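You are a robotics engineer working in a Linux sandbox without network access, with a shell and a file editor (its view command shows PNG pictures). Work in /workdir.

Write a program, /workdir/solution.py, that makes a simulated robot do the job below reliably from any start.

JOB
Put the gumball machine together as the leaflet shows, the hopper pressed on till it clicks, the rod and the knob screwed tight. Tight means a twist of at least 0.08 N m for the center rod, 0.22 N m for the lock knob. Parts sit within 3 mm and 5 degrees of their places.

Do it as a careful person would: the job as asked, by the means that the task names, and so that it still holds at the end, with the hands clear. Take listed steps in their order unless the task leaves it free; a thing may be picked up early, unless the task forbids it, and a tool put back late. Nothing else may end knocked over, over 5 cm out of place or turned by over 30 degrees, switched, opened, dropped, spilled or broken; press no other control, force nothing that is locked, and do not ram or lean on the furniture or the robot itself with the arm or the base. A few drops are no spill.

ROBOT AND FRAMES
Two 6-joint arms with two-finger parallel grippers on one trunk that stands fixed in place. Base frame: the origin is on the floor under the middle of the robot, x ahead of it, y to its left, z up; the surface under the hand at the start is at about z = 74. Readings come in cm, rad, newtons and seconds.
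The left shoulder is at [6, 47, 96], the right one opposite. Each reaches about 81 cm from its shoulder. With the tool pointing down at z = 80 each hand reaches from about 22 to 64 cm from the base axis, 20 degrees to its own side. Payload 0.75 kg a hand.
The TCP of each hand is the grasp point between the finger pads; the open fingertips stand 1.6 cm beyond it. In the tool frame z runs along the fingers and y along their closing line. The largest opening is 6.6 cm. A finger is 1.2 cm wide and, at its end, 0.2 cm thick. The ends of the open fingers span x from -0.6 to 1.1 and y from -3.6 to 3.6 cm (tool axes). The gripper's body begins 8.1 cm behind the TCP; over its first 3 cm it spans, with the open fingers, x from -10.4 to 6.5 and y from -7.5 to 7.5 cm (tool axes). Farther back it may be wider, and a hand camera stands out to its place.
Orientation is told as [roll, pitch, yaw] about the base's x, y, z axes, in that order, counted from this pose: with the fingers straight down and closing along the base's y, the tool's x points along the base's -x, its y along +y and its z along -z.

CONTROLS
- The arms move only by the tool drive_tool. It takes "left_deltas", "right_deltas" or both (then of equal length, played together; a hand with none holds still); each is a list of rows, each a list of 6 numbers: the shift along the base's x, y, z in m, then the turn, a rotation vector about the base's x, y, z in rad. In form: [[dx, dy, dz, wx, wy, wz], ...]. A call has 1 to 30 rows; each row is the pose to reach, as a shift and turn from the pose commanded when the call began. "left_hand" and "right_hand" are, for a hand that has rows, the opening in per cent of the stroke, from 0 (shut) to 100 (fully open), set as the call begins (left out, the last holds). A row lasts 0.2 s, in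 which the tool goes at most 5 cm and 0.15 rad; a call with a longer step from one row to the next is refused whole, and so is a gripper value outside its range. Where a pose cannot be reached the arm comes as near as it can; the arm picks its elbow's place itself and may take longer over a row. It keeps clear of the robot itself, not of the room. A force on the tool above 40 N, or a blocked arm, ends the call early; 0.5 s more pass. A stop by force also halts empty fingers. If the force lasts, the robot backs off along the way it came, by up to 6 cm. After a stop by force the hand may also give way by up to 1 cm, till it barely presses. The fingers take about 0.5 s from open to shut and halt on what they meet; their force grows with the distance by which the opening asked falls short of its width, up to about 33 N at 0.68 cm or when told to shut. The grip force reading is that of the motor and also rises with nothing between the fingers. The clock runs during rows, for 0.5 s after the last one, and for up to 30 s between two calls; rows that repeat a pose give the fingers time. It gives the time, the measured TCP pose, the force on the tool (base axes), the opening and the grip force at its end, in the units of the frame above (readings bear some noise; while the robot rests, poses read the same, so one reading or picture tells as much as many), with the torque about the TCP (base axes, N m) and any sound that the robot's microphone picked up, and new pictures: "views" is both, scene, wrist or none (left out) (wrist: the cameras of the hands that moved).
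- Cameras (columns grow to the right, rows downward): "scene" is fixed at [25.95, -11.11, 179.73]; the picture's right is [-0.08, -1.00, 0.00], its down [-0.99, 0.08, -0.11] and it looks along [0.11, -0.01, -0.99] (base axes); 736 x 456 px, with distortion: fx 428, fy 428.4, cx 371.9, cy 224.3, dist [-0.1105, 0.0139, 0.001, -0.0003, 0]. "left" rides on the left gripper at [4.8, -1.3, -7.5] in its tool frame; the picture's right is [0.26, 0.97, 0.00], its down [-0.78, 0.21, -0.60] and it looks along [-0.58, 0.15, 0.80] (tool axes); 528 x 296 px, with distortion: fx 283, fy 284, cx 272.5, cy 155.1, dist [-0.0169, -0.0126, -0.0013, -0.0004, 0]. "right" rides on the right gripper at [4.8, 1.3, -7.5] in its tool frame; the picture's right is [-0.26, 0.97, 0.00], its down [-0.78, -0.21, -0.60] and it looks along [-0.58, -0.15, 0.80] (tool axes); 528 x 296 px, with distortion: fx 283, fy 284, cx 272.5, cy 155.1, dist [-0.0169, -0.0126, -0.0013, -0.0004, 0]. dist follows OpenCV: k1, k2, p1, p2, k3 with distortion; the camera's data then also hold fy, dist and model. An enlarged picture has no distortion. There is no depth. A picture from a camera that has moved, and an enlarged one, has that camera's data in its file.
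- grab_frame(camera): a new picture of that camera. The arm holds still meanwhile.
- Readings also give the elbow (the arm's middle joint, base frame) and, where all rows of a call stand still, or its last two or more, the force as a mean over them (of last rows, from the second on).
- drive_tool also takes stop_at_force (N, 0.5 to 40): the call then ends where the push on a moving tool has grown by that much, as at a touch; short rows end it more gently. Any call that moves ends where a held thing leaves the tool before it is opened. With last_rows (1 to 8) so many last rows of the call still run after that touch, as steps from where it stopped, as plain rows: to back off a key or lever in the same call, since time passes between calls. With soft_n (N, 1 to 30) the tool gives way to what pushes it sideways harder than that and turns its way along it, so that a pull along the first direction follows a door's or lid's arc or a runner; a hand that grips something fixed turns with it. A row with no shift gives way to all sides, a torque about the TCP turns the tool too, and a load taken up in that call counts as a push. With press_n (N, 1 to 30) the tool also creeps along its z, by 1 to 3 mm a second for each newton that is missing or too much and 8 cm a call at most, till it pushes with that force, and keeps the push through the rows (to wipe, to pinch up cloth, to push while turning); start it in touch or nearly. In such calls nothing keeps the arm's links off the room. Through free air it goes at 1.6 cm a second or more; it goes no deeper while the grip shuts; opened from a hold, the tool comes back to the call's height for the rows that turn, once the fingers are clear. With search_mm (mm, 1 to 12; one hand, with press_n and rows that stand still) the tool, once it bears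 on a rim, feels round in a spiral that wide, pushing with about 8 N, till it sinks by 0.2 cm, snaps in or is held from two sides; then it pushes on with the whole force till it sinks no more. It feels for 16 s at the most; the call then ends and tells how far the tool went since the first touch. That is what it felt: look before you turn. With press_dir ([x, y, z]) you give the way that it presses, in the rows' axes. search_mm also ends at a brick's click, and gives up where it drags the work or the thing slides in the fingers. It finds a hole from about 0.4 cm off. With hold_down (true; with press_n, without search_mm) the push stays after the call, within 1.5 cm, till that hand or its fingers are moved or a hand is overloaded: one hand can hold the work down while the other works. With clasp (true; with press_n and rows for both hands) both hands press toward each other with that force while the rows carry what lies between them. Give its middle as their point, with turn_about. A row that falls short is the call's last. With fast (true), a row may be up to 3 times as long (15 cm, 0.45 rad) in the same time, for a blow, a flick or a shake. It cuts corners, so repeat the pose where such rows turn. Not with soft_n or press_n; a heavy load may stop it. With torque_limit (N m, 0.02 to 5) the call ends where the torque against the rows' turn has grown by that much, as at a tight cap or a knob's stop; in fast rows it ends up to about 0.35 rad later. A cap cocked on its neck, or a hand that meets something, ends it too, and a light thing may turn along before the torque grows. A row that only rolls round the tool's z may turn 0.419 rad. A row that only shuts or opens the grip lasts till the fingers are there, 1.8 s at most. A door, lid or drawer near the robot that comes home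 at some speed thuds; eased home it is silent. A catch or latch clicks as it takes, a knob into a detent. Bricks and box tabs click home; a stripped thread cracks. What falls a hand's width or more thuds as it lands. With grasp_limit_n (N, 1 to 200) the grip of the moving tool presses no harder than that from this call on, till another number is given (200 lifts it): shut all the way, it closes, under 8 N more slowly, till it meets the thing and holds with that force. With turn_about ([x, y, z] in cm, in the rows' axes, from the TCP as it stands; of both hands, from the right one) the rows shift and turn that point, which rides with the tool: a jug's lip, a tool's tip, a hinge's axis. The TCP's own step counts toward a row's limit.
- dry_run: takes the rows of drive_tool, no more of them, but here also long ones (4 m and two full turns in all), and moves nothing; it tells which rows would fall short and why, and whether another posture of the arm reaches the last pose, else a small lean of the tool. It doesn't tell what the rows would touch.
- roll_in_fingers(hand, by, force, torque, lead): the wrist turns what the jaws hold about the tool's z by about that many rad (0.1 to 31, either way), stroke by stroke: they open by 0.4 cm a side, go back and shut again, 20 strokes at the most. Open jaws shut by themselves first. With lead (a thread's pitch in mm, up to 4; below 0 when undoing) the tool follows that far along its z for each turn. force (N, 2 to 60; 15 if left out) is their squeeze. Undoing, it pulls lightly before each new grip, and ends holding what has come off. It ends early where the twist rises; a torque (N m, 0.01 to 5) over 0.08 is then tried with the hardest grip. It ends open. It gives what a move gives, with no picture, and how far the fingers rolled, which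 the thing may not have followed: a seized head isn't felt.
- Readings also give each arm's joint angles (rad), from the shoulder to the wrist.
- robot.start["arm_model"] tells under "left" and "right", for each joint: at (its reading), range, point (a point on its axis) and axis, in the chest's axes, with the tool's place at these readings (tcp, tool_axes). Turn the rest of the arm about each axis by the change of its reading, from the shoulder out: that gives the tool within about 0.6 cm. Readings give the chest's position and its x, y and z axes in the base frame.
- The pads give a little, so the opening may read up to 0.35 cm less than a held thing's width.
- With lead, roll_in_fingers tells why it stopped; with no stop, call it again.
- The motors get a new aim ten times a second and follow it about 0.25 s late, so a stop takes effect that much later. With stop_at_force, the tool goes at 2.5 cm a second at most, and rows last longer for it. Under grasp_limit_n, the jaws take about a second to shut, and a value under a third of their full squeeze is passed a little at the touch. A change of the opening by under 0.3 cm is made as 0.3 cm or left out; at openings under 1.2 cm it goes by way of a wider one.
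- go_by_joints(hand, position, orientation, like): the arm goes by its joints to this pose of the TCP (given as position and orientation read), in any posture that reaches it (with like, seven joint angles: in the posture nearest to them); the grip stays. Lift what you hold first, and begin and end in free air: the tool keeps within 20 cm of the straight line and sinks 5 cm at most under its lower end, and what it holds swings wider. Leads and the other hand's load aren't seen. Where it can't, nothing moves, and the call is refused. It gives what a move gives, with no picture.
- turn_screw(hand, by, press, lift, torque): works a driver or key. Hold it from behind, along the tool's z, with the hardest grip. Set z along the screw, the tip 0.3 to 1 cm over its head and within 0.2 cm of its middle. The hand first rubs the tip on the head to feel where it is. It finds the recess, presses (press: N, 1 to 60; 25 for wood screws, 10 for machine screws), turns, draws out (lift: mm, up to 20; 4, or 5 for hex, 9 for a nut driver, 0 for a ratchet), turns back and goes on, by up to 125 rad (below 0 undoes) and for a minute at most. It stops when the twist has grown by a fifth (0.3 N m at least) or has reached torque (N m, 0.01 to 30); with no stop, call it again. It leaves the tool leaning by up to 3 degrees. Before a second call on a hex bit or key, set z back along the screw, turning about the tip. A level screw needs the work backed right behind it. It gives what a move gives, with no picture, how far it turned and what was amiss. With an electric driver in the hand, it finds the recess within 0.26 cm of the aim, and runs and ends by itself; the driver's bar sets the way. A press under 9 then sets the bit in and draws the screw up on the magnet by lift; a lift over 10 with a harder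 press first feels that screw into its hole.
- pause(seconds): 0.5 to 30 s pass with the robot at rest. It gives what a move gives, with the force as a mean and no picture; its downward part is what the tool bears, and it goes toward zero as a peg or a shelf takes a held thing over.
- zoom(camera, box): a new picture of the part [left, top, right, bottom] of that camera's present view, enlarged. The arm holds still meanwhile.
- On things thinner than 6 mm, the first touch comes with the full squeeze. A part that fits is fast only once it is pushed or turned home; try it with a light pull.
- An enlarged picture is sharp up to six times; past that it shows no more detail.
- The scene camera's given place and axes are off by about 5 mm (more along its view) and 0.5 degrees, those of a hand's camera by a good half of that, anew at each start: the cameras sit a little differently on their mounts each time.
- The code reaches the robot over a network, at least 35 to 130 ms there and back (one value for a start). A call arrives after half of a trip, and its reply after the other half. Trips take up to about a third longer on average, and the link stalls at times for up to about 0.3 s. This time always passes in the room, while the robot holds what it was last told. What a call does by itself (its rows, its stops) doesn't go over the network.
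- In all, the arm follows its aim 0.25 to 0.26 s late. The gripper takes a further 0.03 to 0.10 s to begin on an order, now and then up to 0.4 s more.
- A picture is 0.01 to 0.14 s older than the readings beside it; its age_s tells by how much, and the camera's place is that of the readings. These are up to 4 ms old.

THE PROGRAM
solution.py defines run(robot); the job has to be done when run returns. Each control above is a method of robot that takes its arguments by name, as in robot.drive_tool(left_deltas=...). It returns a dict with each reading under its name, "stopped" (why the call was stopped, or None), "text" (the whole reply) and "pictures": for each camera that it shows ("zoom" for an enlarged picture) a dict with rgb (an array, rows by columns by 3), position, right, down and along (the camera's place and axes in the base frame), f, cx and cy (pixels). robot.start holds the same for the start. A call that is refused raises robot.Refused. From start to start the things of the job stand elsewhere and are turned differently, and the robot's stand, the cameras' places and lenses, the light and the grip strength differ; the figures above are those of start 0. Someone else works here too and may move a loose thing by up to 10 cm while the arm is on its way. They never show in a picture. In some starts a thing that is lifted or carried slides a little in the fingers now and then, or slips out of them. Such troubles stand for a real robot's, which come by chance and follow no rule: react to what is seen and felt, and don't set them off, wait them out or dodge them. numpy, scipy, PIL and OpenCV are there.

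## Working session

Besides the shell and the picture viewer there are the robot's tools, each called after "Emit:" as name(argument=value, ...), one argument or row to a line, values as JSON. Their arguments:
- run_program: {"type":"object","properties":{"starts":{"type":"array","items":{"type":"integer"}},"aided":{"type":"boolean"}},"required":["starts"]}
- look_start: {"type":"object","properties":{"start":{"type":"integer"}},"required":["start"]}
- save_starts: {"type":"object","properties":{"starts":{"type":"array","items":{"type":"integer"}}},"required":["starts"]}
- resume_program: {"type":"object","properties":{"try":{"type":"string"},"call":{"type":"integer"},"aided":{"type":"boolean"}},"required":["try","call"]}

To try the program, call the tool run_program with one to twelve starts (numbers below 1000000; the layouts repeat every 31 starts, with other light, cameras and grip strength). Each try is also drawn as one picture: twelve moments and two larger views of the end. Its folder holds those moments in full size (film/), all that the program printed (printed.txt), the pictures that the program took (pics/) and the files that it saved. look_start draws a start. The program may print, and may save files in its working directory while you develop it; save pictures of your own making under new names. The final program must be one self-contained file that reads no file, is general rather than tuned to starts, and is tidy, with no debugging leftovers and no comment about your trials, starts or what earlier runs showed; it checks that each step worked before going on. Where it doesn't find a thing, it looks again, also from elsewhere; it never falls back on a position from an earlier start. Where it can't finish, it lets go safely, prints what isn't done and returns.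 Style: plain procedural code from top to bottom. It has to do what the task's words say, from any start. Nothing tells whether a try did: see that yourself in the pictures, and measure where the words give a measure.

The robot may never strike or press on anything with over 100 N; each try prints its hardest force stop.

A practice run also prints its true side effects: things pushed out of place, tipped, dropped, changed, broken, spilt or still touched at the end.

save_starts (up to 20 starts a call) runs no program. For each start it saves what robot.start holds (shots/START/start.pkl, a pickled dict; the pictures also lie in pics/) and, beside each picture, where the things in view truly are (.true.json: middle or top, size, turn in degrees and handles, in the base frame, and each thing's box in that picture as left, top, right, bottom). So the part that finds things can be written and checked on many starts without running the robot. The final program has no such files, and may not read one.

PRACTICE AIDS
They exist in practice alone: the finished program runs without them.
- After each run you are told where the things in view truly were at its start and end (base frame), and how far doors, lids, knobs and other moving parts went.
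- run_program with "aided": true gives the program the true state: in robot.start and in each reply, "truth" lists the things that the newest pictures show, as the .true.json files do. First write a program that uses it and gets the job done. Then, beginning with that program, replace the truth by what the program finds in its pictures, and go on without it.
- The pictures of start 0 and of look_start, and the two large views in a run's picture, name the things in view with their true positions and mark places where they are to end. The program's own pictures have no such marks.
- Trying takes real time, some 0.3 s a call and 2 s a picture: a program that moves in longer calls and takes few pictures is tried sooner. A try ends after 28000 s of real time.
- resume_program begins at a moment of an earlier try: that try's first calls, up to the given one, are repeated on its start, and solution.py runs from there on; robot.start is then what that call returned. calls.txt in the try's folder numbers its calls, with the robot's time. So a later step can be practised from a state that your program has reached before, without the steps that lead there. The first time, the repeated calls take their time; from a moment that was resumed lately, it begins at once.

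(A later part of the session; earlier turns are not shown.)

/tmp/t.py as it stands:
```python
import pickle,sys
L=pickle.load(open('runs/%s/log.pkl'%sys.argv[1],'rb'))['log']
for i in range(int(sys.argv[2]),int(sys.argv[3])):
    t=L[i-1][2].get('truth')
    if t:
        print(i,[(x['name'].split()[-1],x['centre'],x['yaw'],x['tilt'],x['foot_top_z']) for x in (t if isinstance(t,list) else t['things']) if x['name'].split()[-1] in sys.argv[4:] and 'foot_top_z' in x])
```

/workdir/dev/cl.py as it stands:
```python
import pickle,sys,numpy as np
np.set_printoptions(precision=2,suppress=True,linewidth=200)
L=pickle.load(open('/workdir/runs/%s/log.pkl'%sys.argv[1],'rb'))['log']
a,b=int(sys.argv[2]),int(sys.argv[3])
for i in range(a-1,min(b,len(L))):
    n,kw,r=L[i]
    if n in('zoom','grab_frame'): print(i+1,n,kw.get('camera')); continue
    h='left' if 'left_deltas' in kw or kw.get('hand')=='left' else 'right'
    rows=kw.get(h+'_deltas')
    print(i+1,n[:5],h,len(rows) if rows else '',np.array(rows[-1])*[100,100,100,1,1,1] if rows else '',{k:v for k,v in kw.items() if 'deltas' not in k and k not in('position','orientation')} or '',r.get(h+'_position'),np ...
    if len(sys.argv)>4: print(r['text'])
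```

```bash
cd /workdir; python3 /tmp/t.py 093_start342 300 366 base | awk '{k=$0; sub(/^[0-9]+ /,"",k); if(k!=p) print; p=k}' | cut -c1-150; sed -n 378,417p runs/093_start342/dbg.txt | cut -c1-170; grep -n "^SURE_MERIT\|^LEAST_MERIT" -A2 src/*.py; sed -n 520,545p runs/093_start342/dbg.txt | cut -c1-150; grep -E "lined|lowered|other side" runs/093_start342/dbg.txt | grep wheel | cut -c1-120
```

```text
300 [('base', [44.2, -17.2, 78.5], 107.0, 0, [74.0, 83.0])]
327 [('base', [44.3, -17.2, 78.5], 107.0, 0, [74.0, 83.0])]
332 [('base', [43.4, -17.8, 78.7], 108.0, 2, [74.0, 83.4])]
333 [('base', [43.3, -17.9, 78.5], 108.0, 0, [74.0, 83.0])]
CHECKPOINT hopper_in 306
   obs263 #307 left hopper n472 m0.57 s0 [ 0.6 -0.2 -0.1  0.  -0.  -0.2]
   obs264 #307 left hopper n468 m0.57 s2 [ 0.5 -0.5  1.   0.  -0.2 -0. ]
   obs265 #308 right hopper n363 m0.61 s1 [ 0.1 -0.3  1.3  0.1 -0.2  0. ]
   obs266 #308 right mechanism none
   obs267 #308 right cup none
   obs268 #308 right base none
   obs269 #309 left hopper n368 m0.61 s0 [ 0.4 -0.1 -0.2 -0.1  0.  -0.1]
   obs270 #309 left mechanism none
   obs271 #309 left cup none
   obs272 #309 left base n215 m0.62 s0 [-0.3  0.1  0.1 -0.   0.  -0. ]
   inspected hopper [ 0.4 -0.4  1.   0.  -0.2 -0.1] TRUE [0.1 0. ] foot 8.6 yaw -180 tilt 0 w 2.03
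   obs273 #312 right hopper n371 m0.68 s0 [-0.2 -0.4 -0.1 -0.1  0.3  0.1]
   obs274 #312 right mechanism none
   obs275 #312 right cup none
   obs276 #312 right base none
   obs277 #313 left hopper n340 m0.63 s0 [ 0.3  0.2  0.   0.1 -0.2 -0.1]
   obs278 #313 left mechanism none
   obs279 #313 left cup none
   obs280 #313 left base n212 m0.63 s1 [-0.5  0.   0.3 -0.   0.  -0. ]
   obs281 #322 left hopper n302 m0.66 s1 [ 0.7  0.2 -0.2  0.1  0.5 -0.7]
   obs282 #322 left mechanism none
   obs283 #322 left cup none
   obs284 #322 left base n330 m0.50 s4 [-1.   0.3  0.   0.   0.1 -0. ]
   obs285 #323 right hopper n421 m0.66 s0 [-0.6 -0.   0.3 -0.1 -0.1  0.8]
   obs286 #323 right mechanism none
   obs287 #323 right cup none
   obs288 #323 right base none
   centring hopper [ 0.5 -0.2  1.4  0.   0.2 -0. ] TRUE [0.1 0. ] foot 8.6 yaw -180 tilt 0 w 0.94
    press [-0.9, -0.9, 7.3] ([44.3, -17.2, 85.1], -73.0)
    press [-3.4, -1.4, 13.3] ([44.3, -17.2, 85.1], -73.0)
    press [-0.7, -0.3, 15.3] ([44.3, -17.2, 85.1], -73.0)
    press [-2.2, -2.0, 18.6] ([44.3, -17.2, 85.1], -73.0)
    press [-3.3, -2.0, 19.1] ([44.3, -17.2, 85.1], -73.0)
    press [-3.9, -2.7, 18.9] ([44.3, -17.2, 85.1], -73.0)
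    press [-0.4, 0.4, 21.2] ([44.3, -17.2, 85.1], -74.0)
   #331 drive_tool: heard: snap
    press [-3.2, -2.3, 27.0] ([44.3, -17.2, 85.0], -74.0)
T 552.5
CHECKPOINT wheel 334
src/d_filter.py:118:LEAST_MERIT = dict.fromkeys(FRAMES, 0.24) | {"globe": 0.2, "rod": 0.3, "cup": 0.2, "knob": 0.17}
src/d_filter.py:119:SURE_MERIT = dict.fromkeys(FRAMES, 0.36) | {"globe": 0.38, "knob": 0.32, "stand": 0.45, "rod": 0.45, "mechanism": 0.43}
src/d_filter.py-120-SIZE_ERROR = 0.05
src/d_filter.py-121-
   obs375 #389 right wheel n373 m0.63 s3 [ 0.   0.   0.9 -4.4 16.9  3.8]
   obs376 #389 right hopper n102 m0.59 s1 [-0.3  0.1  0.3  0.   0.  -0. ]
   obs377 #389 right mechanism none
   obs378 #389 right cup none
   obs379 #389 right base none
   obs380 #390 left base n46 m0.73 s1 [-1.1  0.6  0.8  0.  -0.   0. ]
   obs381 #390 left cup none
   obs382 #390 left mechanism none
   obs383 #390 left hopper n345 m0.57 s4 [-3.1  1.   1.3  0.   0.  -0. ]
   obs384 #390 left wheel n131 m0.51 s10 [ 0.9 -0.6  3.4 -0.   0.5 -0.1]
   lowered wheel [-1.2  0.5 41.4 -3.7 16.4  3.7] TRUE [1.2 0.4] foot 12.0 yaw 62 tilt 17 w 2.1
   obs385 #394 right wheel n348 m0.48 s5 [ 1.9 -0.  -1.7 -0.1  0.5 -0.1]
   obs386 #394 right wheel n334 m0.57 s1 [ 2.  -0.2 -2.9 -1.4  3.2 -0.6]
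   SLID wheel right 0.48 0.57 [ 2.  -0.2 -2.9 -1.4  3.2 -0.6]
   obs387 #394 right wheel n334 m0.57 s1 [ 2.  -0.2 -2.9 -1.4  3.2 -0.6]
   obs388 #394 right hopper n116 m0.46 s0 [ 0.2  0.2 -0.3 -0.  -0.  -0. ]
   obs389 #394 right mechanism none
   obs390 #394 right cup none
   obs391 #394 right base none
   obs392 #395 left base n41 m0.75 s0 [-0.6  0.3  0.4  0.  -0.   0. ]
   obs393 #395 left cup none
   obs394 #395 left mechanism none
   obs395 #395 left hopper n296 m0.58 s3 [-2.7  0.9  1.1  0.  -0.   0. ]
   obs396 #395 left wheel n205 m0.37 s10 [ 2.9 -1.7  0.7  0.8  0.8  0.4]
   lined wheel [-1.3  0.8 41.6 -0.4  4.1 -0. ] TRUE [1.  0.4] foot 13.2 yaw 59 tilt 4 w 2.1
   obs397 #399 right wheel n339 m0.54 s3 [ 1.6  0.  -1.5 -0.2 -0.1 -0.1]
   lined wheel [-0.9  0.3 43.5  0.3  1.1  0.4] TRUE [0.9 0.4] foot 13.8 yaw 60 tilt 1 w 2.13
   other side wheel [-1.6 -0.6 42.   0.2  1.2  0.5] TRUE [0.9 0.3] foot 13.6 yaw 60 tilt 1 w 2.13
   lined wheel [ 0.6 -0.1 43.5  0.3 -0.   0. ] TRUE [1.  0.3] foot 13.7 yaw 60 tilt 1 w 2.13
   lined wheel [-0.   0.3 44.7  0.3 -0.1  0.1] TRUE [0.9 0.3] foot 13.8 yaw 60 tilt 1 w 2.13
   lowered wheel [-1.2  0.5 41.4 -3.7 16.4  3.7] TRUE [1.2 0.4] foot 12.0 yaw 62 tilt 17 w 2.1
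   lined wheel [-1.3  0.8 41.6 -0.4  4.1 -0. ] TRUE [1.  0.4] foot 13.2 yaw 59 tilt 4 w 2.1
   other side wheel [-0.4  0.5 41.7 -0.6  4.  -0.1] TRUE [1.1 0.4] foot 13.1 yaw 59 tilt 4 w 2.1
   lined wheel [ 8.1  0.7 38.2  1.7 -6.2  0.7] TRUE [1.1 0.3] foot 13.1 yaw 60 tilt 7 w 2.1
   lined wheel [-1.  -0.7 42.9  0.1 -0.7 -0. ] TRUE [0.3 0.2] foot 14.0 yaw 60 tilt 1 w 2.1
   lined wheel [-0.5  0.  43.3 -0.2 -0.2 -0.1] TRUE [0.4 0.3] foot 14.1 yaw 59 tilt 0 w 2.1
   other side wheel [-0.9 -1.3 41.1 -0.3  0.  -0. ] TRUE [0.4 0.2] foot 13.8 yaw 59 tilt 0 w 2.1
   lined wheel [-0.1  0.3 43.4  0.1  0.4 -0.1] TRUE [0.5 0.3] foot 14.1 yaw 59 tilt 0 w 2.1
   lowered wheel [-3.7 -0.3 40.8 -3.3  8.1 -0.5] TRUE [0.6 0.3] foot 12.7 yaw 58 tilt 9 w 2.1
   lined wheel [ 1.  -0.6 45.1  0.5 -0.2 -0.1] TRUE [1.  0.2] foot 13.8 yaw 59 tilt 1 w 2.1
   other side wheel [ 0.6 -1.6 43.   0.3 -0.  -0.2] TRUE [0.9 0.1] foot 13.6 yaw 59 tilt 1 w 2.1
   lined wheel [ 1.2  0.4 41.4  0.1  0.1  0. ] TRUE [1.  0.4] foot 13.5 yaw 59 tilt 1 w 2.1
   lowered wheel [ 2.   0.5 40.3 -0.8  4.3  0.4] TRUE [1.2 0.4] foot 13.0 yaw 59 tilt 5 w 2.13
   lined wheel [ 0.3 -0.7 43.6  0.1  0.1 -0.5] TRUE [0.9 0.2] foot 13.7 yaw 59 tilt 1 w 2.13
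   other side wheel [-0.8 -1.8 41.9 -0.1  0.5 -0.5] TRUE [0.8 0.1] foot 13.5 yaw 59 tilt 1 w 2.13
   lined wheel [-0.7 -0.5 43.7  0.1  0.  -0.2] TRUE [0.8 0.2] foot 13.7 yaw 59 tilt 0 w 2.1
   lined wheel [-0.6  0.2 42.2 -0.   0.1 -0.2] TRUE [0.8 0.3] foot 13.6 yaw 59 tilt 0 w 2.1
   lowered wheel [ 0.5  0.5 41.3 -0.6  2.  -0.2] TRUE [1.  0.4] foot 13.3 yaw 59 tilt 2 w 2.1
   lined wheel [ 0.9 -0.4 42.3 -0.2  0.1 -0.3] TRUE [1.  0.3] foot 13.6 yaw 59 tilt 0 w 2.1
   other side wheel [ 0.5 -0.5 41.2 -0.3  0.1 -0.2] TRUE [1.  0.2] foot 13.5 yaw 59 tilt 0 w 2.1
   lined wheel [-0.6  1.5 43.6  0.  -0.1 -0. ] TRUE [0.9 0.4] foot 13.7 yaw 60 tilt 0 w 2.1
   lined wheel [ 0.   0.9 42.2  0.   0.1 -0. ] TRUE [0.9 0.4] foot 13.6 yaw 60 tilt 0 w 2.1
   lowered wheel [ 4.3  2.6 39.1 -0.4  2.5  0.3] TRUE [1.2 0.5] foot 13.3 yaw 60 tilt 2 w 2.1
   lined wheel [ 1.5 -2.4 45.2 -0.3  0.  -0.2] TRUE [0.8 0. ] foot 14.0 yaw 59 tilt 0 w 2.13
   other side wheel [ 0.9 -3.6 42.9 -0.5  0.2 -0.2] TRUE [ 0.8 -0.1] foot 13.8 yaw 59 tilt 0 w 2.13
   lined wheel [ 0.7 -1.8 42.7  0.  -0.1 -0. ] TRUE [0.7 0. ] foot 13.7 yaw 59 tilt 0 w 2.1
   lined wheel [-1.  -1.5 44.   0.3  0.4 -0.1] TRUE [0.6 0. ] foot 13.8 yaw 59 tilt 1 w 2.1
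   lined wheel [ 0.3 -1.2 43.   0.2 -0.2 -0.2] TRUE [0.7 0.1] foot 13.7 yaw 59 tilt 1 w 2.1
   other side wheel [ 0.  -2.3 40.4  0.  -0.1 -0.2] TRUE [0.6 0. ] foot 13.5 yaw 59 tilt 1 w 2.1
   lined wheel [ 4.1 -0.8 38.   0.7  2.7  0.9] TRUE [0.5 0.1] foot 13.3 yaw 61 tilt 3 w 2.1
   lined wheel [ 0.4 -1.3 42.9 -0.   0.1  0.6] TRUE [0.1 0.1] foot 13.9 yaw 61 tilt 1 w 2.1
   lowered wheel [-1.8 -1.8 21.  -1.7  6.9 -0.1] TRUE [0. 0.] foot 11.2 yaw 60 tilt 7 w 2.1
```

```bash
cd /workdir; dev/py dev/cl.py 093_start342 566 600 | cut -c1-230; sed -n 959,995p runs/093_start342/dbg.txt | cut -c1-150; sed -n 28,140p src/d_filter.py
```

```text
566 zoom right
567 zoom left
568 drive left 22 [-10.39  57.75   9.35   0.24   0.46   1.9 ]  [30.72, 58.2, 106.59] [-0.42 -0.31  0.    1.88 -0.    1.54 -0.  ] [-1. -1. -2.]  
569 drive left 1 [0. 0. 0. 0. 0. 0.]  [30.68, 58.29, 106.63] [-0.43 -0.31  0.    1.87 -0.    1.54 -0.  ] [-2. -0. -1.]  
570 go_by left   {'hand': 'left'} [30.69, 58.29, 106.63] [-0.43 -0.31  0.    1.87 -0.    1.54 -0.  ] [-1. -1. -1.]  
571 drive right 8 [ 0.18  0.43  6.73  0.03 -0.03 -0.  ]  [41.74, -17.11, 93.36] [ 0.84  0.14  0.    1.99 -0.73  0.53  1.2 ] [ 0.  1. -2.]  
572 drive right 22 [-12.77 -16.64 -16.27  -0.04  -0.05  -0.06] {'grasp_limit_n': 200} [29.45, -33.26, 79.83] [ 0.87  0.21  0.    2.83 -2.36  0.7   3.06] [0. 1. 2.]  
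573 go_by right   {'hand': 'right'} [29.38, -33.29, 79.78] [ 0.87  0.21  0.    2.83 -2.36  0.69  3.05] [-0.  0. -1.]  
574 drive right 2 [-0.53 -0.61 -1.17 -0.    0.03  0.  ] {'grasp_limit_n': 200} [29.31, -33.38, 79.61] [ 0.86  0.21  0.    2.83 -2.37  0.68  3.06] [-1.  1. -1.]  
575 go_by right   {'hand': 'right'} [29.21, -33.46, 79.53] [ 0.86  0.21  0.    2.83 -2.36  0.67  3.04] [-1. -0. -3.]  
576 drive right 1 [-0.4  -0.49 -0.94  0.    0.01  0.  ] {'grasp_limit_n': 200} [29.26, -33.34, 79.6] [ 0.86  0.21  0.    2.83 -2.37  0.68  3.06] [-0. -0.  1.]  
577 go_by right   {'hand': 'right'} [29.25, -33.31, 79.6] [ 0.86  0.21  0.    2.83 -2.37  0.68  3.06] [ 1.  1. -1.]  
578 zoom right
579 drive right 8 [ 0.3  -0.02 -3.37 -0.01  0.07  0.  ]  [29.22, -33.33, 79.52] [ 0.86  0.21  0.    2.83 -2.37  0.67  3.06] [-0. -1. -1.]  
580 go_by right   {'hand': 'right'} [29.19, -33.37, 79.44] [ 0.86  0.21  0.    2.83 -2.36  0.66  3.05] [-0. -1. -4.]  
581 drive right 7 [ 0.34 -0.03 -3.29 -0.01  0.06  0.01]  [29.12, -33.28, 79.38] [ 0.86  0.21  0.    2.83 -2.36  0.65  3.06] [-2. -1. -2.]  
582 go_by right   {'hand': 'right'} [29.11, -33.41, 79.3] [ 0.86  0.21  0.    2.82 -2.35  0.65  3.05] [-1. -1. -3.]  
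583 drive right 6 [ 0.43 -0.09 -3.15 -0.01  0.04  0.01]  [29.07, -33.35, 79.23] [ 0.85  0.21  0.    2.82 -2.36  0.64  3.05] [-1. -2. -2.]  
584 go_by right   {'hand': 'right'} [29.02, -33.39, 79.14] [ 0.85  0.21  0.    2.82 -2.35  0.63  3.04] [-0. -0. -3.]  
585 drive right 5 [ 0.48 -0.02 -3.   -0.01  0.03  0.02]  [29.11, -33.32, 79.15] [ 0.84  0.21  0.    2.82 -2.37  0.63  3.06] [-2. -1. -0.]  
586 go_by right   {'hand': 'right'} [29.03, -33.38, 79.05] [ 0.84  0.21  0.    2.82 -2.36  0.62  3.05] [-2.  0. -4.]  
587 drive right 4 [ 0.43 -0.04 -2.93 -0.01  0.03  0.01]  [29.03, -33.3, 79.06] [ 0.84  0.21  0.    2.82 -2.37  0.62  3.06] [-1. -1.  0.]  
588 go_by right   {'hand': 'right'} [29.06, -33.33, 79.08] [ 0.84  0.21  0.    2.82 -2.36  0.62  3.05] [ 0. -0. -2.]  
589 drive right 3 [ 0.51 -0.07 -2.84 -0.01  0.02  0.01]  [29.19, -33.15, 79.12] [ 0.84  0.21  0.    2.81 -2.37  0.62  3.06] [-1. -1.  2.]  
590 go_by right   {'hand': 'right'} [29.18, -33.13, 79.1] [ 0.84  0.21  0.    2.81 -2.37  0.62  3.06] [-0. -0. -1.]  
591 drive right 2 [ 0.35 -0.21 -2.9  -0.02  0.02  0.02]  [29.28, -33.1, 79.13] [ 0.84  0.21  0.    2.81 -2.38  0.62  3.06] [-1. -0.  0.]  
592 go_by right   {'hand': 'right'} [29.3, -33.05, 79.15] [ 0.84  0.21  0.    2.81 -2.38  0.62  3.06] [ 0. -0. -2.]  
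593 drive right 1 [ 0.26 -0.26 -2.91 -0.02  0.02  0.01]  [29.34, -33.02, 79.14] [ 0.84  0.21  0.    2.81 -2.38  0.62  3.06] [-3.  0.  1.]  
594 go_by right   {'hand': 'right'} [29.34, -32.98, 79.13] [ 0.84  0.21  0.    2.81 -2.38  0.62  3.06] [-0.  1. -2.]  
595 drive right 22 [ 0.25 -0.09 -1.55 -1.74 -0.33  2.  ]  [29.71, -32.82, 78.83] [ 0.83  0.24  0.    2.8  -2.4   0.64  1.97] [-1. -1.  1.]  
596 go_by right   {'hand': 'right'} [29.72, -32.8, 78.85] [ 0.83  0.24  0.    2.8  -2.4   0.64  1.97] [-1.  0. -1.]  
597 drive right 22 [-0.14 -0.34 -1.82 -1.73 -0.33  1.99]  [29.71, -32.86, 78.68] [ 0.83  0.25  0.    2.8  -2.42  0.64  1.64] [-0. -1.  2.]  
598 go_by right   {'hand': 'right'} [29.74, -32.83, 78.67] [ 0.82  0.25  0.    2.8  -2.43  0.63  1.65] [-1. -0. -2.]  
599 drive right 22 [-0.15 -0.32 -1.87 -1.74 -0.33  2.01]  [29.75, -32.81, 78.69] [ 0.83  0.25  0.    2.8  -2.42  0.64  1.47] [ 0. -1.  2.]  
600 go_by right   {'hand': 'right'} [29.77, -32.79, 78.71] [ 0.83  0.25  0.    2.79 -2.42  0.64  1.47] [-1. -0. -1.]  
CHECKPOINT wheel2 567
   #572 drive_tool: right hand out of reach, approached as far as the arm can: row 21 (row 21: joint 6 at its end (1 is at the shoulder); short by 0.4
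   #574 drive_tool: right hand out of reach, approached as far as the arm can: row 1 (row 1: joint 6 at its end (1 is at the shoulder); short by 1.0 c
   #576 drive_tool: right hand out of reach, approached as far as the arm can: row 1 (row 1: joint 6 at its end (1 is at the shoulder); short by 0.8 c
   obs757 #578 right wheel n407 m0.53 s12 [-3.4 -0.1  1.9  0.5 -3.6  0.3]
   obs758 #578 right wheel n420 m0.47 s1 [-3.8  0.2  2.4  1.4 -4.1 -1.3]
   obs759 #578 right wheel n407 m0.53 s12 [-3.4 -0.1  1.9  0.5 -3.6  0.3]
   #579 drive_tool: right hand out of reach, approached as far as the arm can: row 1 (row 1: joint 6 at its end (1 is at the shoulder); short by 2.7 c
   #581 drive_tool: right hand out of reach, approached as far as the arm can: row 1 (row 1: joint 6 at its end (1 is at the shoulder); short by 2.3 c
   #583 drive_tool: right hand out of reach, approached as far as the arm can: row 1 (row 1: joint 6 at its end (1 is at the shoulder); short by 2.2 c
   #585 drive_tool: right hand out of reach, approached as far as the arm can: row 1 (row 1: joint 6 at its end (1 is at the shoulder); short by 2.4 c
   #587 drive_tool: right hand out of reach, approached as far as the arm can: row 1 (row 1: joint 6 at its end (1 is at the shoulder); short by 2.6 c
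   #589 drive_tool: right hand out of reach, approached as far as the arm can: row 1 (row 1: joint 6 at its end (1 is at the shoulder); short by 2.6 c
   #591 drive_tool: right hand out of reach, approached as far as the arm can: row 1 (row 1: joint 6 at its end (1 is at the shoulder); short by 2.5 c
   #593 drive_tool: right hand out of reach, approached as far as the arm can: row 1 (row 1: joint 6 at its end (1 is at the shoulder); short by 2.5 c
   #595 drive_tool: right hand out of reach, approached as far as the arm can: row 10 (row 10: the arm would meet the robot's body; short by 0.1 cm an
   #597 drive_tool: right hand out of reach, approached as far as the arm can: row 4 (row 4: the arm would meet the robot's body; short by 0.1 cm and 
   #599 drive_tool: right hand out of reach, approached as far as the arm can: row 2 (row 2: the arm would meet the robot's body; short by 0.2 cm and 
   #601 drive_tool: right hand out of reach, approached as far as the arm can: row 3 (row 3: the arm would meet the robot's body; short by 0.0 cm and 
   #603 drive_tool: right hand out of reach, approached as far as the arm can: row 2 (row 2: the arm would meet the robot's body; short by 0.6 cm and 
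   #605 drive_tool: right hand out of reach, approached as far as the arm can: row 1 (row 1: the arm would meet the robot's body; short by 0.2 cm and 
   #607 drive_tool: right hand out of reach, approached as far as the arm can: row 1 (row 1: the arm would meet the robot's body; short by 0.2 cm and 
   #609 drive_tool: right hand out of reach, approached as far as the arm can: row 1 (row 1: the arm would meet the robot's body; short by 0.2 cm and 
   #610 drive_tool: right hand out of reach, approached as far as the arm can: row 1 (row 1: the arm would meet the robot's body; short by 0.2 cm and 
   #612 drive_tool: right hand out of reach, approached as far as the arm can: row 1 (row 1: the arm would meet the robot's body; short by 0.2 cm and 
   #614 drive_tool: right hand out of reach, approached as far as the arm can: row 1 (row 1: the arm would meet the robot's body; short by 0.3 cm and 
   #616 drive_tool: right hand out of reach, approached as far as the arm can: row 1 (row 1: the arm would meet the robot's body; short by 0.2 cm and 
   #618 drive_tool: right hand out of reach, approached as far as the arm can: row 1 (row 1: the arm would meet the robot's body; short by 0.3 cm and 
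   #620 drive_tool: right hand out of reach, approached as far as the arm can: row 1 (row 1: the arm would meet the robot's body; short by 0.3 cm and 
wheel: the right hand can't reach where it should; trying again
T 971.6
CHECKPOINT wheel3 621
   obs760 #625 right wheel n408 m0.47 s4 [-3.1 -0.1  1.3  0.1 -0.2  0.5]
   obs761 #625 right wheel n398 m0.50 s1 [-4.3  0.1  1.7  0.5  0.4  1.5]
   obs762 #625 right wheel n408 m0.47 s4 [-3.1 -0.1  1.3  0.1 -0.2  0.5]
   #626 drive_tool: right hand out of reach, approached as far as the arm can: row 1 (row 1: joint 6 at its end (1 is at the shoulder); short by 1.8 c
   #628 drive_tool: right hand out of reach, approached as far as the arm can: row 1 (row 1: joint 6 at its end (1 is at the shoulder); short by 1.5 c
    return world


def set_frame(world, name, parent, local, spread):
    world["parent"][name], world["local"][name] = parent, local
    world["doubt"][SLOT[name]] = 0
    world["doubt"][:, SLOT[name]] = 0
    loosen(world, name, spread)


def loosen(world, name, spread):
    """Adds to the doubt about a frame. For a part, the spread is along and about the room's axes."""
    change = np.kron(np.eye(2), placed(world, name)[:3, :3].T if name in MESHES else np.eye(3)) * spread
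    world["doubt"][SLOT[name], SLOT[name]] += change @ change.T + 1e-8 * np.eye(6)


def arm_state(world, hand):
    """The tool's pose with the joints' zero errors put right, and how it changes with them."""
    joints = joints_for(hand, world["read"][hand])
    true, rates = forward(hand, joints + world["offsets"][hand])
    return true @ inverse(forward(hand, joints)[0]) @ world["read"][hand], rates


def placed(world, name):
    parent, local = world["parent"][name], world["local"][name]
    if name in HANDS:
        return arm_state(world, name)[0] @ local
    return local if parent is None else placed(world, parent) @ local


def rates_of(world, name, pivot):
    """How a frame shifts at the pivot, and turns, with each number of the filter's state."""
    rates = np.zeros((6, 6 * len(FRAMES)))
    while name is not None:
        place = placed(world, name)
        carry = np.eye(6)
        carry[:3, 3:] = np.cross(np.eye(3), pivot - place[:3, 3]).T
        rates[:, SLOT[name]] = carry @ np.kron(np.eye(2), place[:3, :3])
        if name in HANDS:
            rates[:, SLOT[name + " joints"]] = carry @ arm_state(world, name)[1]
        name = world["parent"][name]
    return rates


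def learn(world, rates, told, pull):
    """Takes in a measurement of rates @ state, given by its information matrix and vector."""
    gain = world["doubt"] @ rates.T @ np.linalg.inv(np.eye(len(told)) + told @ rates @ world["doubt"] @ rates.T)
    step = gain @ pull
    doubt = world["doubt"] - gain @ told @ rates @ world["doubt"]
    world["doubt"] = (doubt + doubt.T) / 2
    for name in world["local"]:
        world["local"][name] = world["local"][name] @ twist(step[SLOT[name]])
    for hand in HANDS:
        world["offsets"][hand] = world["offsets"][hand] + step[SLOT[hand + " joints"]]


def hang(world, name, parent):
    """Hangs a frame on another one, leaving its place and what is known about that as they are."""
    place = placed(world, name)
    change = np.eye(6 * len(FRAMES))
    change[SLOT[name]] = np.kron(np.eye(2), place[:3, :3].T) @ (rates_of(world, name, place[:3, 3])
                                                               - rates_of(world, parent, place[:3, 3]))
    world["doubt"] = change @ world["doubt"] @ change.T
    world["parent"][name], world["local"][name] = parent, inverse(placed(world, parent)) @ place


def note_reading(world, hand, reading):
    """Takes in a new reading of a hand's pose; the farther it has moved, the less is known of its sag."""
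    step = difference(reading, world["read"][hand])
    world["read"][hand] = reading
    kept = np.exp(-(length(step[:3]) + 20 * length(step[3:])) / 25)
    world["local"][hand] = twist(kept * difference(world["local"][hand], pose()))
    world["doubt"][SLOT[hand]] *= kept
    world["doubt"][:, SLOT[hand]] *= kept
    loosen(world, hand, SAG * np.sqrt(1 - kept ** 2))


def call(world, control, **arguments):
    reply = getattr(world["robot"], control)(**arguments)
    world["heard"] += str(reply.get("heard") or "")
    if "right_position" in reply:
        world["reply"] = reply
        for hand in HANDS:
            note_reading(world, hand, read_pose(reply, hand))
    return reply


# ---------------------------------------------------------------- looking

# The merit from which on a fit is used, and that from which on it shows beyond doubt that a part lies just so.
LEAST_MERIT = dict.fromkeys(FRAMES, 0.24) | {"globe": 0.2, "rod": 0.3, "cup": 0.2, "knob": 0.17}
SURE_MERIT = dict.fromkeys(FRAMES, 0.36) | {"globe": 0.38, "knob": 0.32, "stand": 0.45, "rod": 0.45, "mechanism": 0.43}
SIZE_ERROR = 0.05


def eye_of(camera):
    return camera if camera == "scene" else camera + " eye"


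def opening(world, hand):
    return world["reply"][hand + "_gripper_width"]


def snap(world, camera, points=None):
    """A new picture, enlarged on these points if any are given."""
    if points is None:
        view = make_view(call(world, "grab_frame", camera=camera)["pictures"][camera], camera)
    else:
        reply = call(world, "zoom", camera=camera, box=box_round(world, camera, points))
        view = make_view(reply["pictures"]["zoom"], camera)
    if camera in HANDS:
        note_reading(world, camera, view["pose"] @ inverse(world["mount"][camera]))
    view["pose"] = placed(world, eye_of(camera))
```

```bash
cd /workdir; grep -n "def give_way" -A12 src/h_screwing.py; grep -n "def straddle" -A22 src/h_screwing.py;  grep -n "def screw_down" -A45 src/h_screwing.py; dev/py dev/cl.py 093_start342 321 335 | cut -c1-200; sed -n 140,226p src/d_filter.py; grep -h "moved?" runs/09[1-3]_start*/dbg.txt | awk '$2>0.8' | sort -k2 -n -r | head -30 | tr '\n' ';'
```

```text
11:def give_way(world, push=0.0):
12-    """The shift that takes the right hand away from what pushes it, all but this upward push."""
13-    axes = turn([0, 0, world["aim"]["right"][0]])
14-    force = (world["reply"].get("right_mean force") or np.zeros(3)) @ axes - push * UP
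15-    return axes @ ((force - np.clip(force, -1, 1)) * [0.012, 0.06, 0.03])
16-
17-
18-def roll(world, angle, wait=0, push=0.0, **options):
19-    """Turns the right hand about its own axis. It follows the thread down and gives way to what pushes it."""
20-    reply = nudge(world, give_way(world, push) - UP * PITCH * angle / (2 * np.pi), angle, wait, **options)
21-    if reply["stopped"] or "pop" in str(reply.get("heard")):
22-        raise Trouble("the hand was stopped while it turned" if reply["stopped"] else "the hopper has come loose")
23-    return reply["right_moment"][2]
30:def straddle(world, name):
31-    """Sets the open fingers, upright, on both sides of a part that stands in its place, square to two flats."""
32-    flats, place = FLATS.get(name, 12), placed(world, name)
33-    grip = pose(UP * GRIPS[name][0] - DOWN @ TIP, DOWN)
34-    tools = [pose(place[:3, 3], yaw=yaw_of(place) + 2 * np.pi * k / flats) @ grip for k in range(flats)]
35-    tool = min(tools, key=lambda tool: abs(joints_for("right", tool)[5] + STROKE / 2))
36-    set_fingers(world, "right", open_width(name, tool), 2)
37-    glide(world, "right", [raised(tool, 0.3)], pace=1.0)
38-    watch_seat(world, name)
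39-    settle(world, "right", pose(placed(world, name)[:3, 3] - place[:3, 3]) @ tool, TIP * [0, 0, 1], 0.06, 8, 0.7)
40-    world["way"]["right"] = np.zeros(6)
41-    drive(world, "right", [joints_for("right", world["read"]["right"]) + world["bias"]["right"]] * 2)
42-
43-
44-def run_down(world, name):
45-    """Runs a part down the free length of its thread with a light grip, noting the twist that reads as none."""
46-    twists = world["idle twists"]
47-    while len(twists) < FREE_STROKES and (len(twists) < 6 or np.mean(twists[-2:]) < np.median(twists) + 0.08):
48-        twists.append(roll(world, STROKE, 5, width=0, grasp_limit_n=6))
49-        print("   ", len(twists), twists[-1], world["reply"]["right_mean force"], opening(world, "right"), world["reply"]["right_position"], tr(name))  # DBG
50-        roll_back(world, name, STROKE)
51-    return np.median(twists)
52-
122:def screw_down(world, name):
123-    fix_aim(world, "right")
124-    straddle(world, name)
125-    idle = run_down(world, name)
126-    mark(world, name + "_run")  # DBG
127-    tighten(world, name, idle)
128-    pin(world, name, THREADS[name][1])
129-
130-
321 drive right 5 [0. 0. 0. 0. 0. 0.] {'grasp_limit_n': 200, 'right_hand': 0.0} [44.17, -16.56, 86.38] [ 0.67  0.55  0.    1.45  0.01  1.11 -0.66] [-2. -1.  0.]  
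322 zoom left
323 zoom right
324 drive right 3 [-0.08 -0.06 -0.5  -0.    0.   -0.  ]  [44.17, -16.54, 86.36] [ 0.67  0.55  0.    1.45  0.01  1.11 -0.66] [-1. -1.  7.]  
325 drive right 3 [-0.07 -0.05 -0.5   0.   -0.   -0.  ]  [44.19, -16.52, 86.34] [ 0.67  0.54  0.    1.45  0.01  1.1  -0.66] [-3. -1. 13.]  
326 drive right 3 [-0.1  -0.08 -0.5   0.   -0.   -0.  ]  [44.16, -16.53, 86.34] [ 0.67  0.53  0.    1.47  0.01  1.08 -0.66] [-1. -0. 15.]  
327 drive right 3 [-0.07 -0.05 -0.5   0.   -0.   -0.  ]  [44.17, -16.51, 86.23] [ 0.67  0.53  0.    1.47  0.01  1.07 -0.66] [-2. -2. 19.]  
328 drive right 3 [-0.09 -0.07 -0.5   0.   -0.    0.  ]  [44.19, -16.45, 85.97] [ 0.67  0.53  0.    1.48  0.01  1.05 -0.66] [-3. -2. 19.]  
329 drive right 3 [-0.09 -0.07 -0.5   0.   -0.   -0.  ]  [44.21, -16.43, 85.77] [ 0.67  0.53  0.    1.49  0.01  1.04 -0.66] [-4. -3. 19.]  
330 drive right 3 [-0.09 -0.07 -0.5   0.   -0.   -0.  ]  [44.2, -16.37, 85.39] [ 0.67  0.53  0.    1.51  0.01  1.01 -0.66] [-0.  0. 21.]  
331 drive right 3 [-0.06 -0.05 -0.5   0.   -0.    0.  ]  [44.17, -16.43, 85.31] [ 0.67  0.53  0.    1.51  0.01  1.01 -0.66] [-3. -2. 27.] snap 
332 drive right 3 [ 0.5  0.4  4.  -0.  -0.  -0. ]  [43.41, -16.95, 85.54] [ 0.67  0.55  0.    1.47  0.01  1.11 -0.65] [ -4.  -3. -15.]  
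333 drive right 4 [0. 0. 0. 0. 0. 0.] {'right_hand': 34.24242424242424} [43.73, -16.68, 85.9] [ 0.67  0.55  0.    1.46  0.01  1.11 -0.65] [-2. -1. -2.]  
334 drive right 8 [-0.19  0.13  5.77  0.   -0.   -0.  ]  [43.8, -16.62, 90.82] [ 0.67  0.49  0.    1.38  0.01  1.25 -0.65] [ 0. -1. -3.]  
335 drive left 22 [11.59 65.49 14.54  0.07  0.59  0.83]  [30.06, 56.63, 106.44] [-0.37 -0.36  0.    1.92 -0.01  1.53  0.04] [-2. -1. -1.]  
    view["pose"] = placed(world, eye_of(camera))
    return view


def box_round(world, camera, points):
    lens = world["lens"][camera]
    local = apply(inverse(placed(world, eye_of(camera))), points)
    flat = local[:, :2] / np.maximum(local[:, 2:], 1)
    uv = np.clip(flat * (1 + lens["dist"][0] * np.minimum((flat ** 2).sum(1, keepdims=True), 1)) * lens["f"]
                 + [lens["cx"], lens["cy"]], 0, lens["size"])
    size = np.maximum(uv.max(0) - uv.min(0) + 16, 5.5 * lens["f"] / max(local[:, 2].mean(), 1))
    half = lens["size"] / 2 * np.clip((size / lens["size"]).max(), 1 / 6, 0.98)
    middle = np.clip((uv.min(0) + uv.max(0)) / 2, half, lens["size"] - half)
    return [int(value) for value in np.r_[middle - half, middle + half]]


def outline(world, name, extra=0.0):
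    """Points all round a part, pushed outward by the extra distance."""
    shape = MESHES[name]
    spokes = shape["points"][::1 + len(shape["points"]) // 100] - shape["middle"]
    spokes = spokes * (1 + extra / np.linalg.norm(spokes, axis=1, keepdims=True))
    return apply(placed(world, name), shape["middle"] + spokes)


def parts(world, without):
    return [(MESHES[name], placed(world, name)) for name in MESHES if name not in without and name in world["local"]]


def arm_shapes(hand, tool):
    """Rough boxes round the links of an arm whose tool has this pose."""
    joints = joints_for(hand, tool)
    upper = pose(SHOULDER[hand], turn([0, 0, joints[0]]) @ turn([0, joints[1], 0]))
    return [(UPPER_ARM, upper), (FOREARM, upper @ pose(LINKS[1], turn([0, joints[2], 0]))), (PALM, tool)]


def robot_shapes(world, view):
    """What a picture can show of the robot."""
    shapes = [(finger_mesh(opening(world, hand), True), placed(world, hand)) for hand in HANDS]
    if view["camera"] == "scene":
        shapes += [shape for hand in HANDS for shape in arm_shapes(hand, placed(world, hand))]
    return shapes


def in_the_way(world, view, without, shape, place):
    """The other things that show near a thing in a picture."""
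    eye = view["pose"][:3, 3]

    def cone(thing):
        way = apply(thing[1], thing[0]["middle"]) - eye
        return way / length(way), np.arcsin(min(thing[0]["radius"] / length(way), 1))

    way, width = cone((shape, place))
    return [thing for thing in parts(world, without)
            if np.arccos(np.clip(cone(thing)[0] @ way, -1, 1)) < cone(thing)[1] + width] + robot_shapes(world, view)


def measure(world, view, name):
    """Fits a part, or a hand's fingers, to a picture, without changing what is known.

    The models' sizes are a little off, so how large a part looks says only so much about its distance.
    """
    view["pose"], place = placed(world, eye_of(view["camera"])), placed(world, name)
    shape = finger_mesh(opening(world, name), False) if name in HANDS else MESHES[name]
    pivot = apply(place, shape["middle"])
    rates = rates_of(world, name, pivot) - rates_of(world, eye_of(view["camera"]), pivot)
    depth = np.r_[pivot - view["pose"][:3, 3], 0, 0, 0] * SIZE_ERROR / shape["radius"] * (name not in HANDS)
    doubt = rates @ world["doubt"] @ rates.T + np.outer(depth, depth) + 1e-8 * np.eye(6)
    fit = fit_pose(view, shape, place, doubt, [] if name in HANDS else in_the_way(world, view, [name], shape, place))
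    if fit:
        kept = np.eye(6) - np.outer(fit["told"] @ depth, depth) / (1 + depth @ fit["told"] @ depth)
        fit.update(rates=rates, told=kept @ fit["told"], pull=kept @ fit["pull"])
    return fit


def convincing(fit, least):
    return bool(fit and fit["merit"] > least and fit["surprise"] < 40)


def observe(world, view, name, least=None):
    """Learns from a picture where a thing is. Tells whether it was seen."""
    fit = measure(world, view, name)
    seen = convincing(fit, least or LEAST_MERIT[name])
    if seen:
        learn(world, fit["rates"], fit["told"], fit["pull"])
    return seen


   moved? 1.92 0.64 0.67;   moved? 1.48 0.64 0.61;   moved? 1.37 0.6 0.58;   moved? 1.34 0.68 0.69;   moved? 1.33 0.59 0.62;   moved? 1.28 0.65 0.64;   moved? 1.06 0.66 0.62;   moved? 0.97 0.7 0.63;   moved? 0.92 0.67 0.66;   moved? 0.9 0.62 0.62;   moved? 0.86 0.61 0.58;   moved? 0.85 0.66 0.61;   moved? 0.83 0.67 0.66;
```

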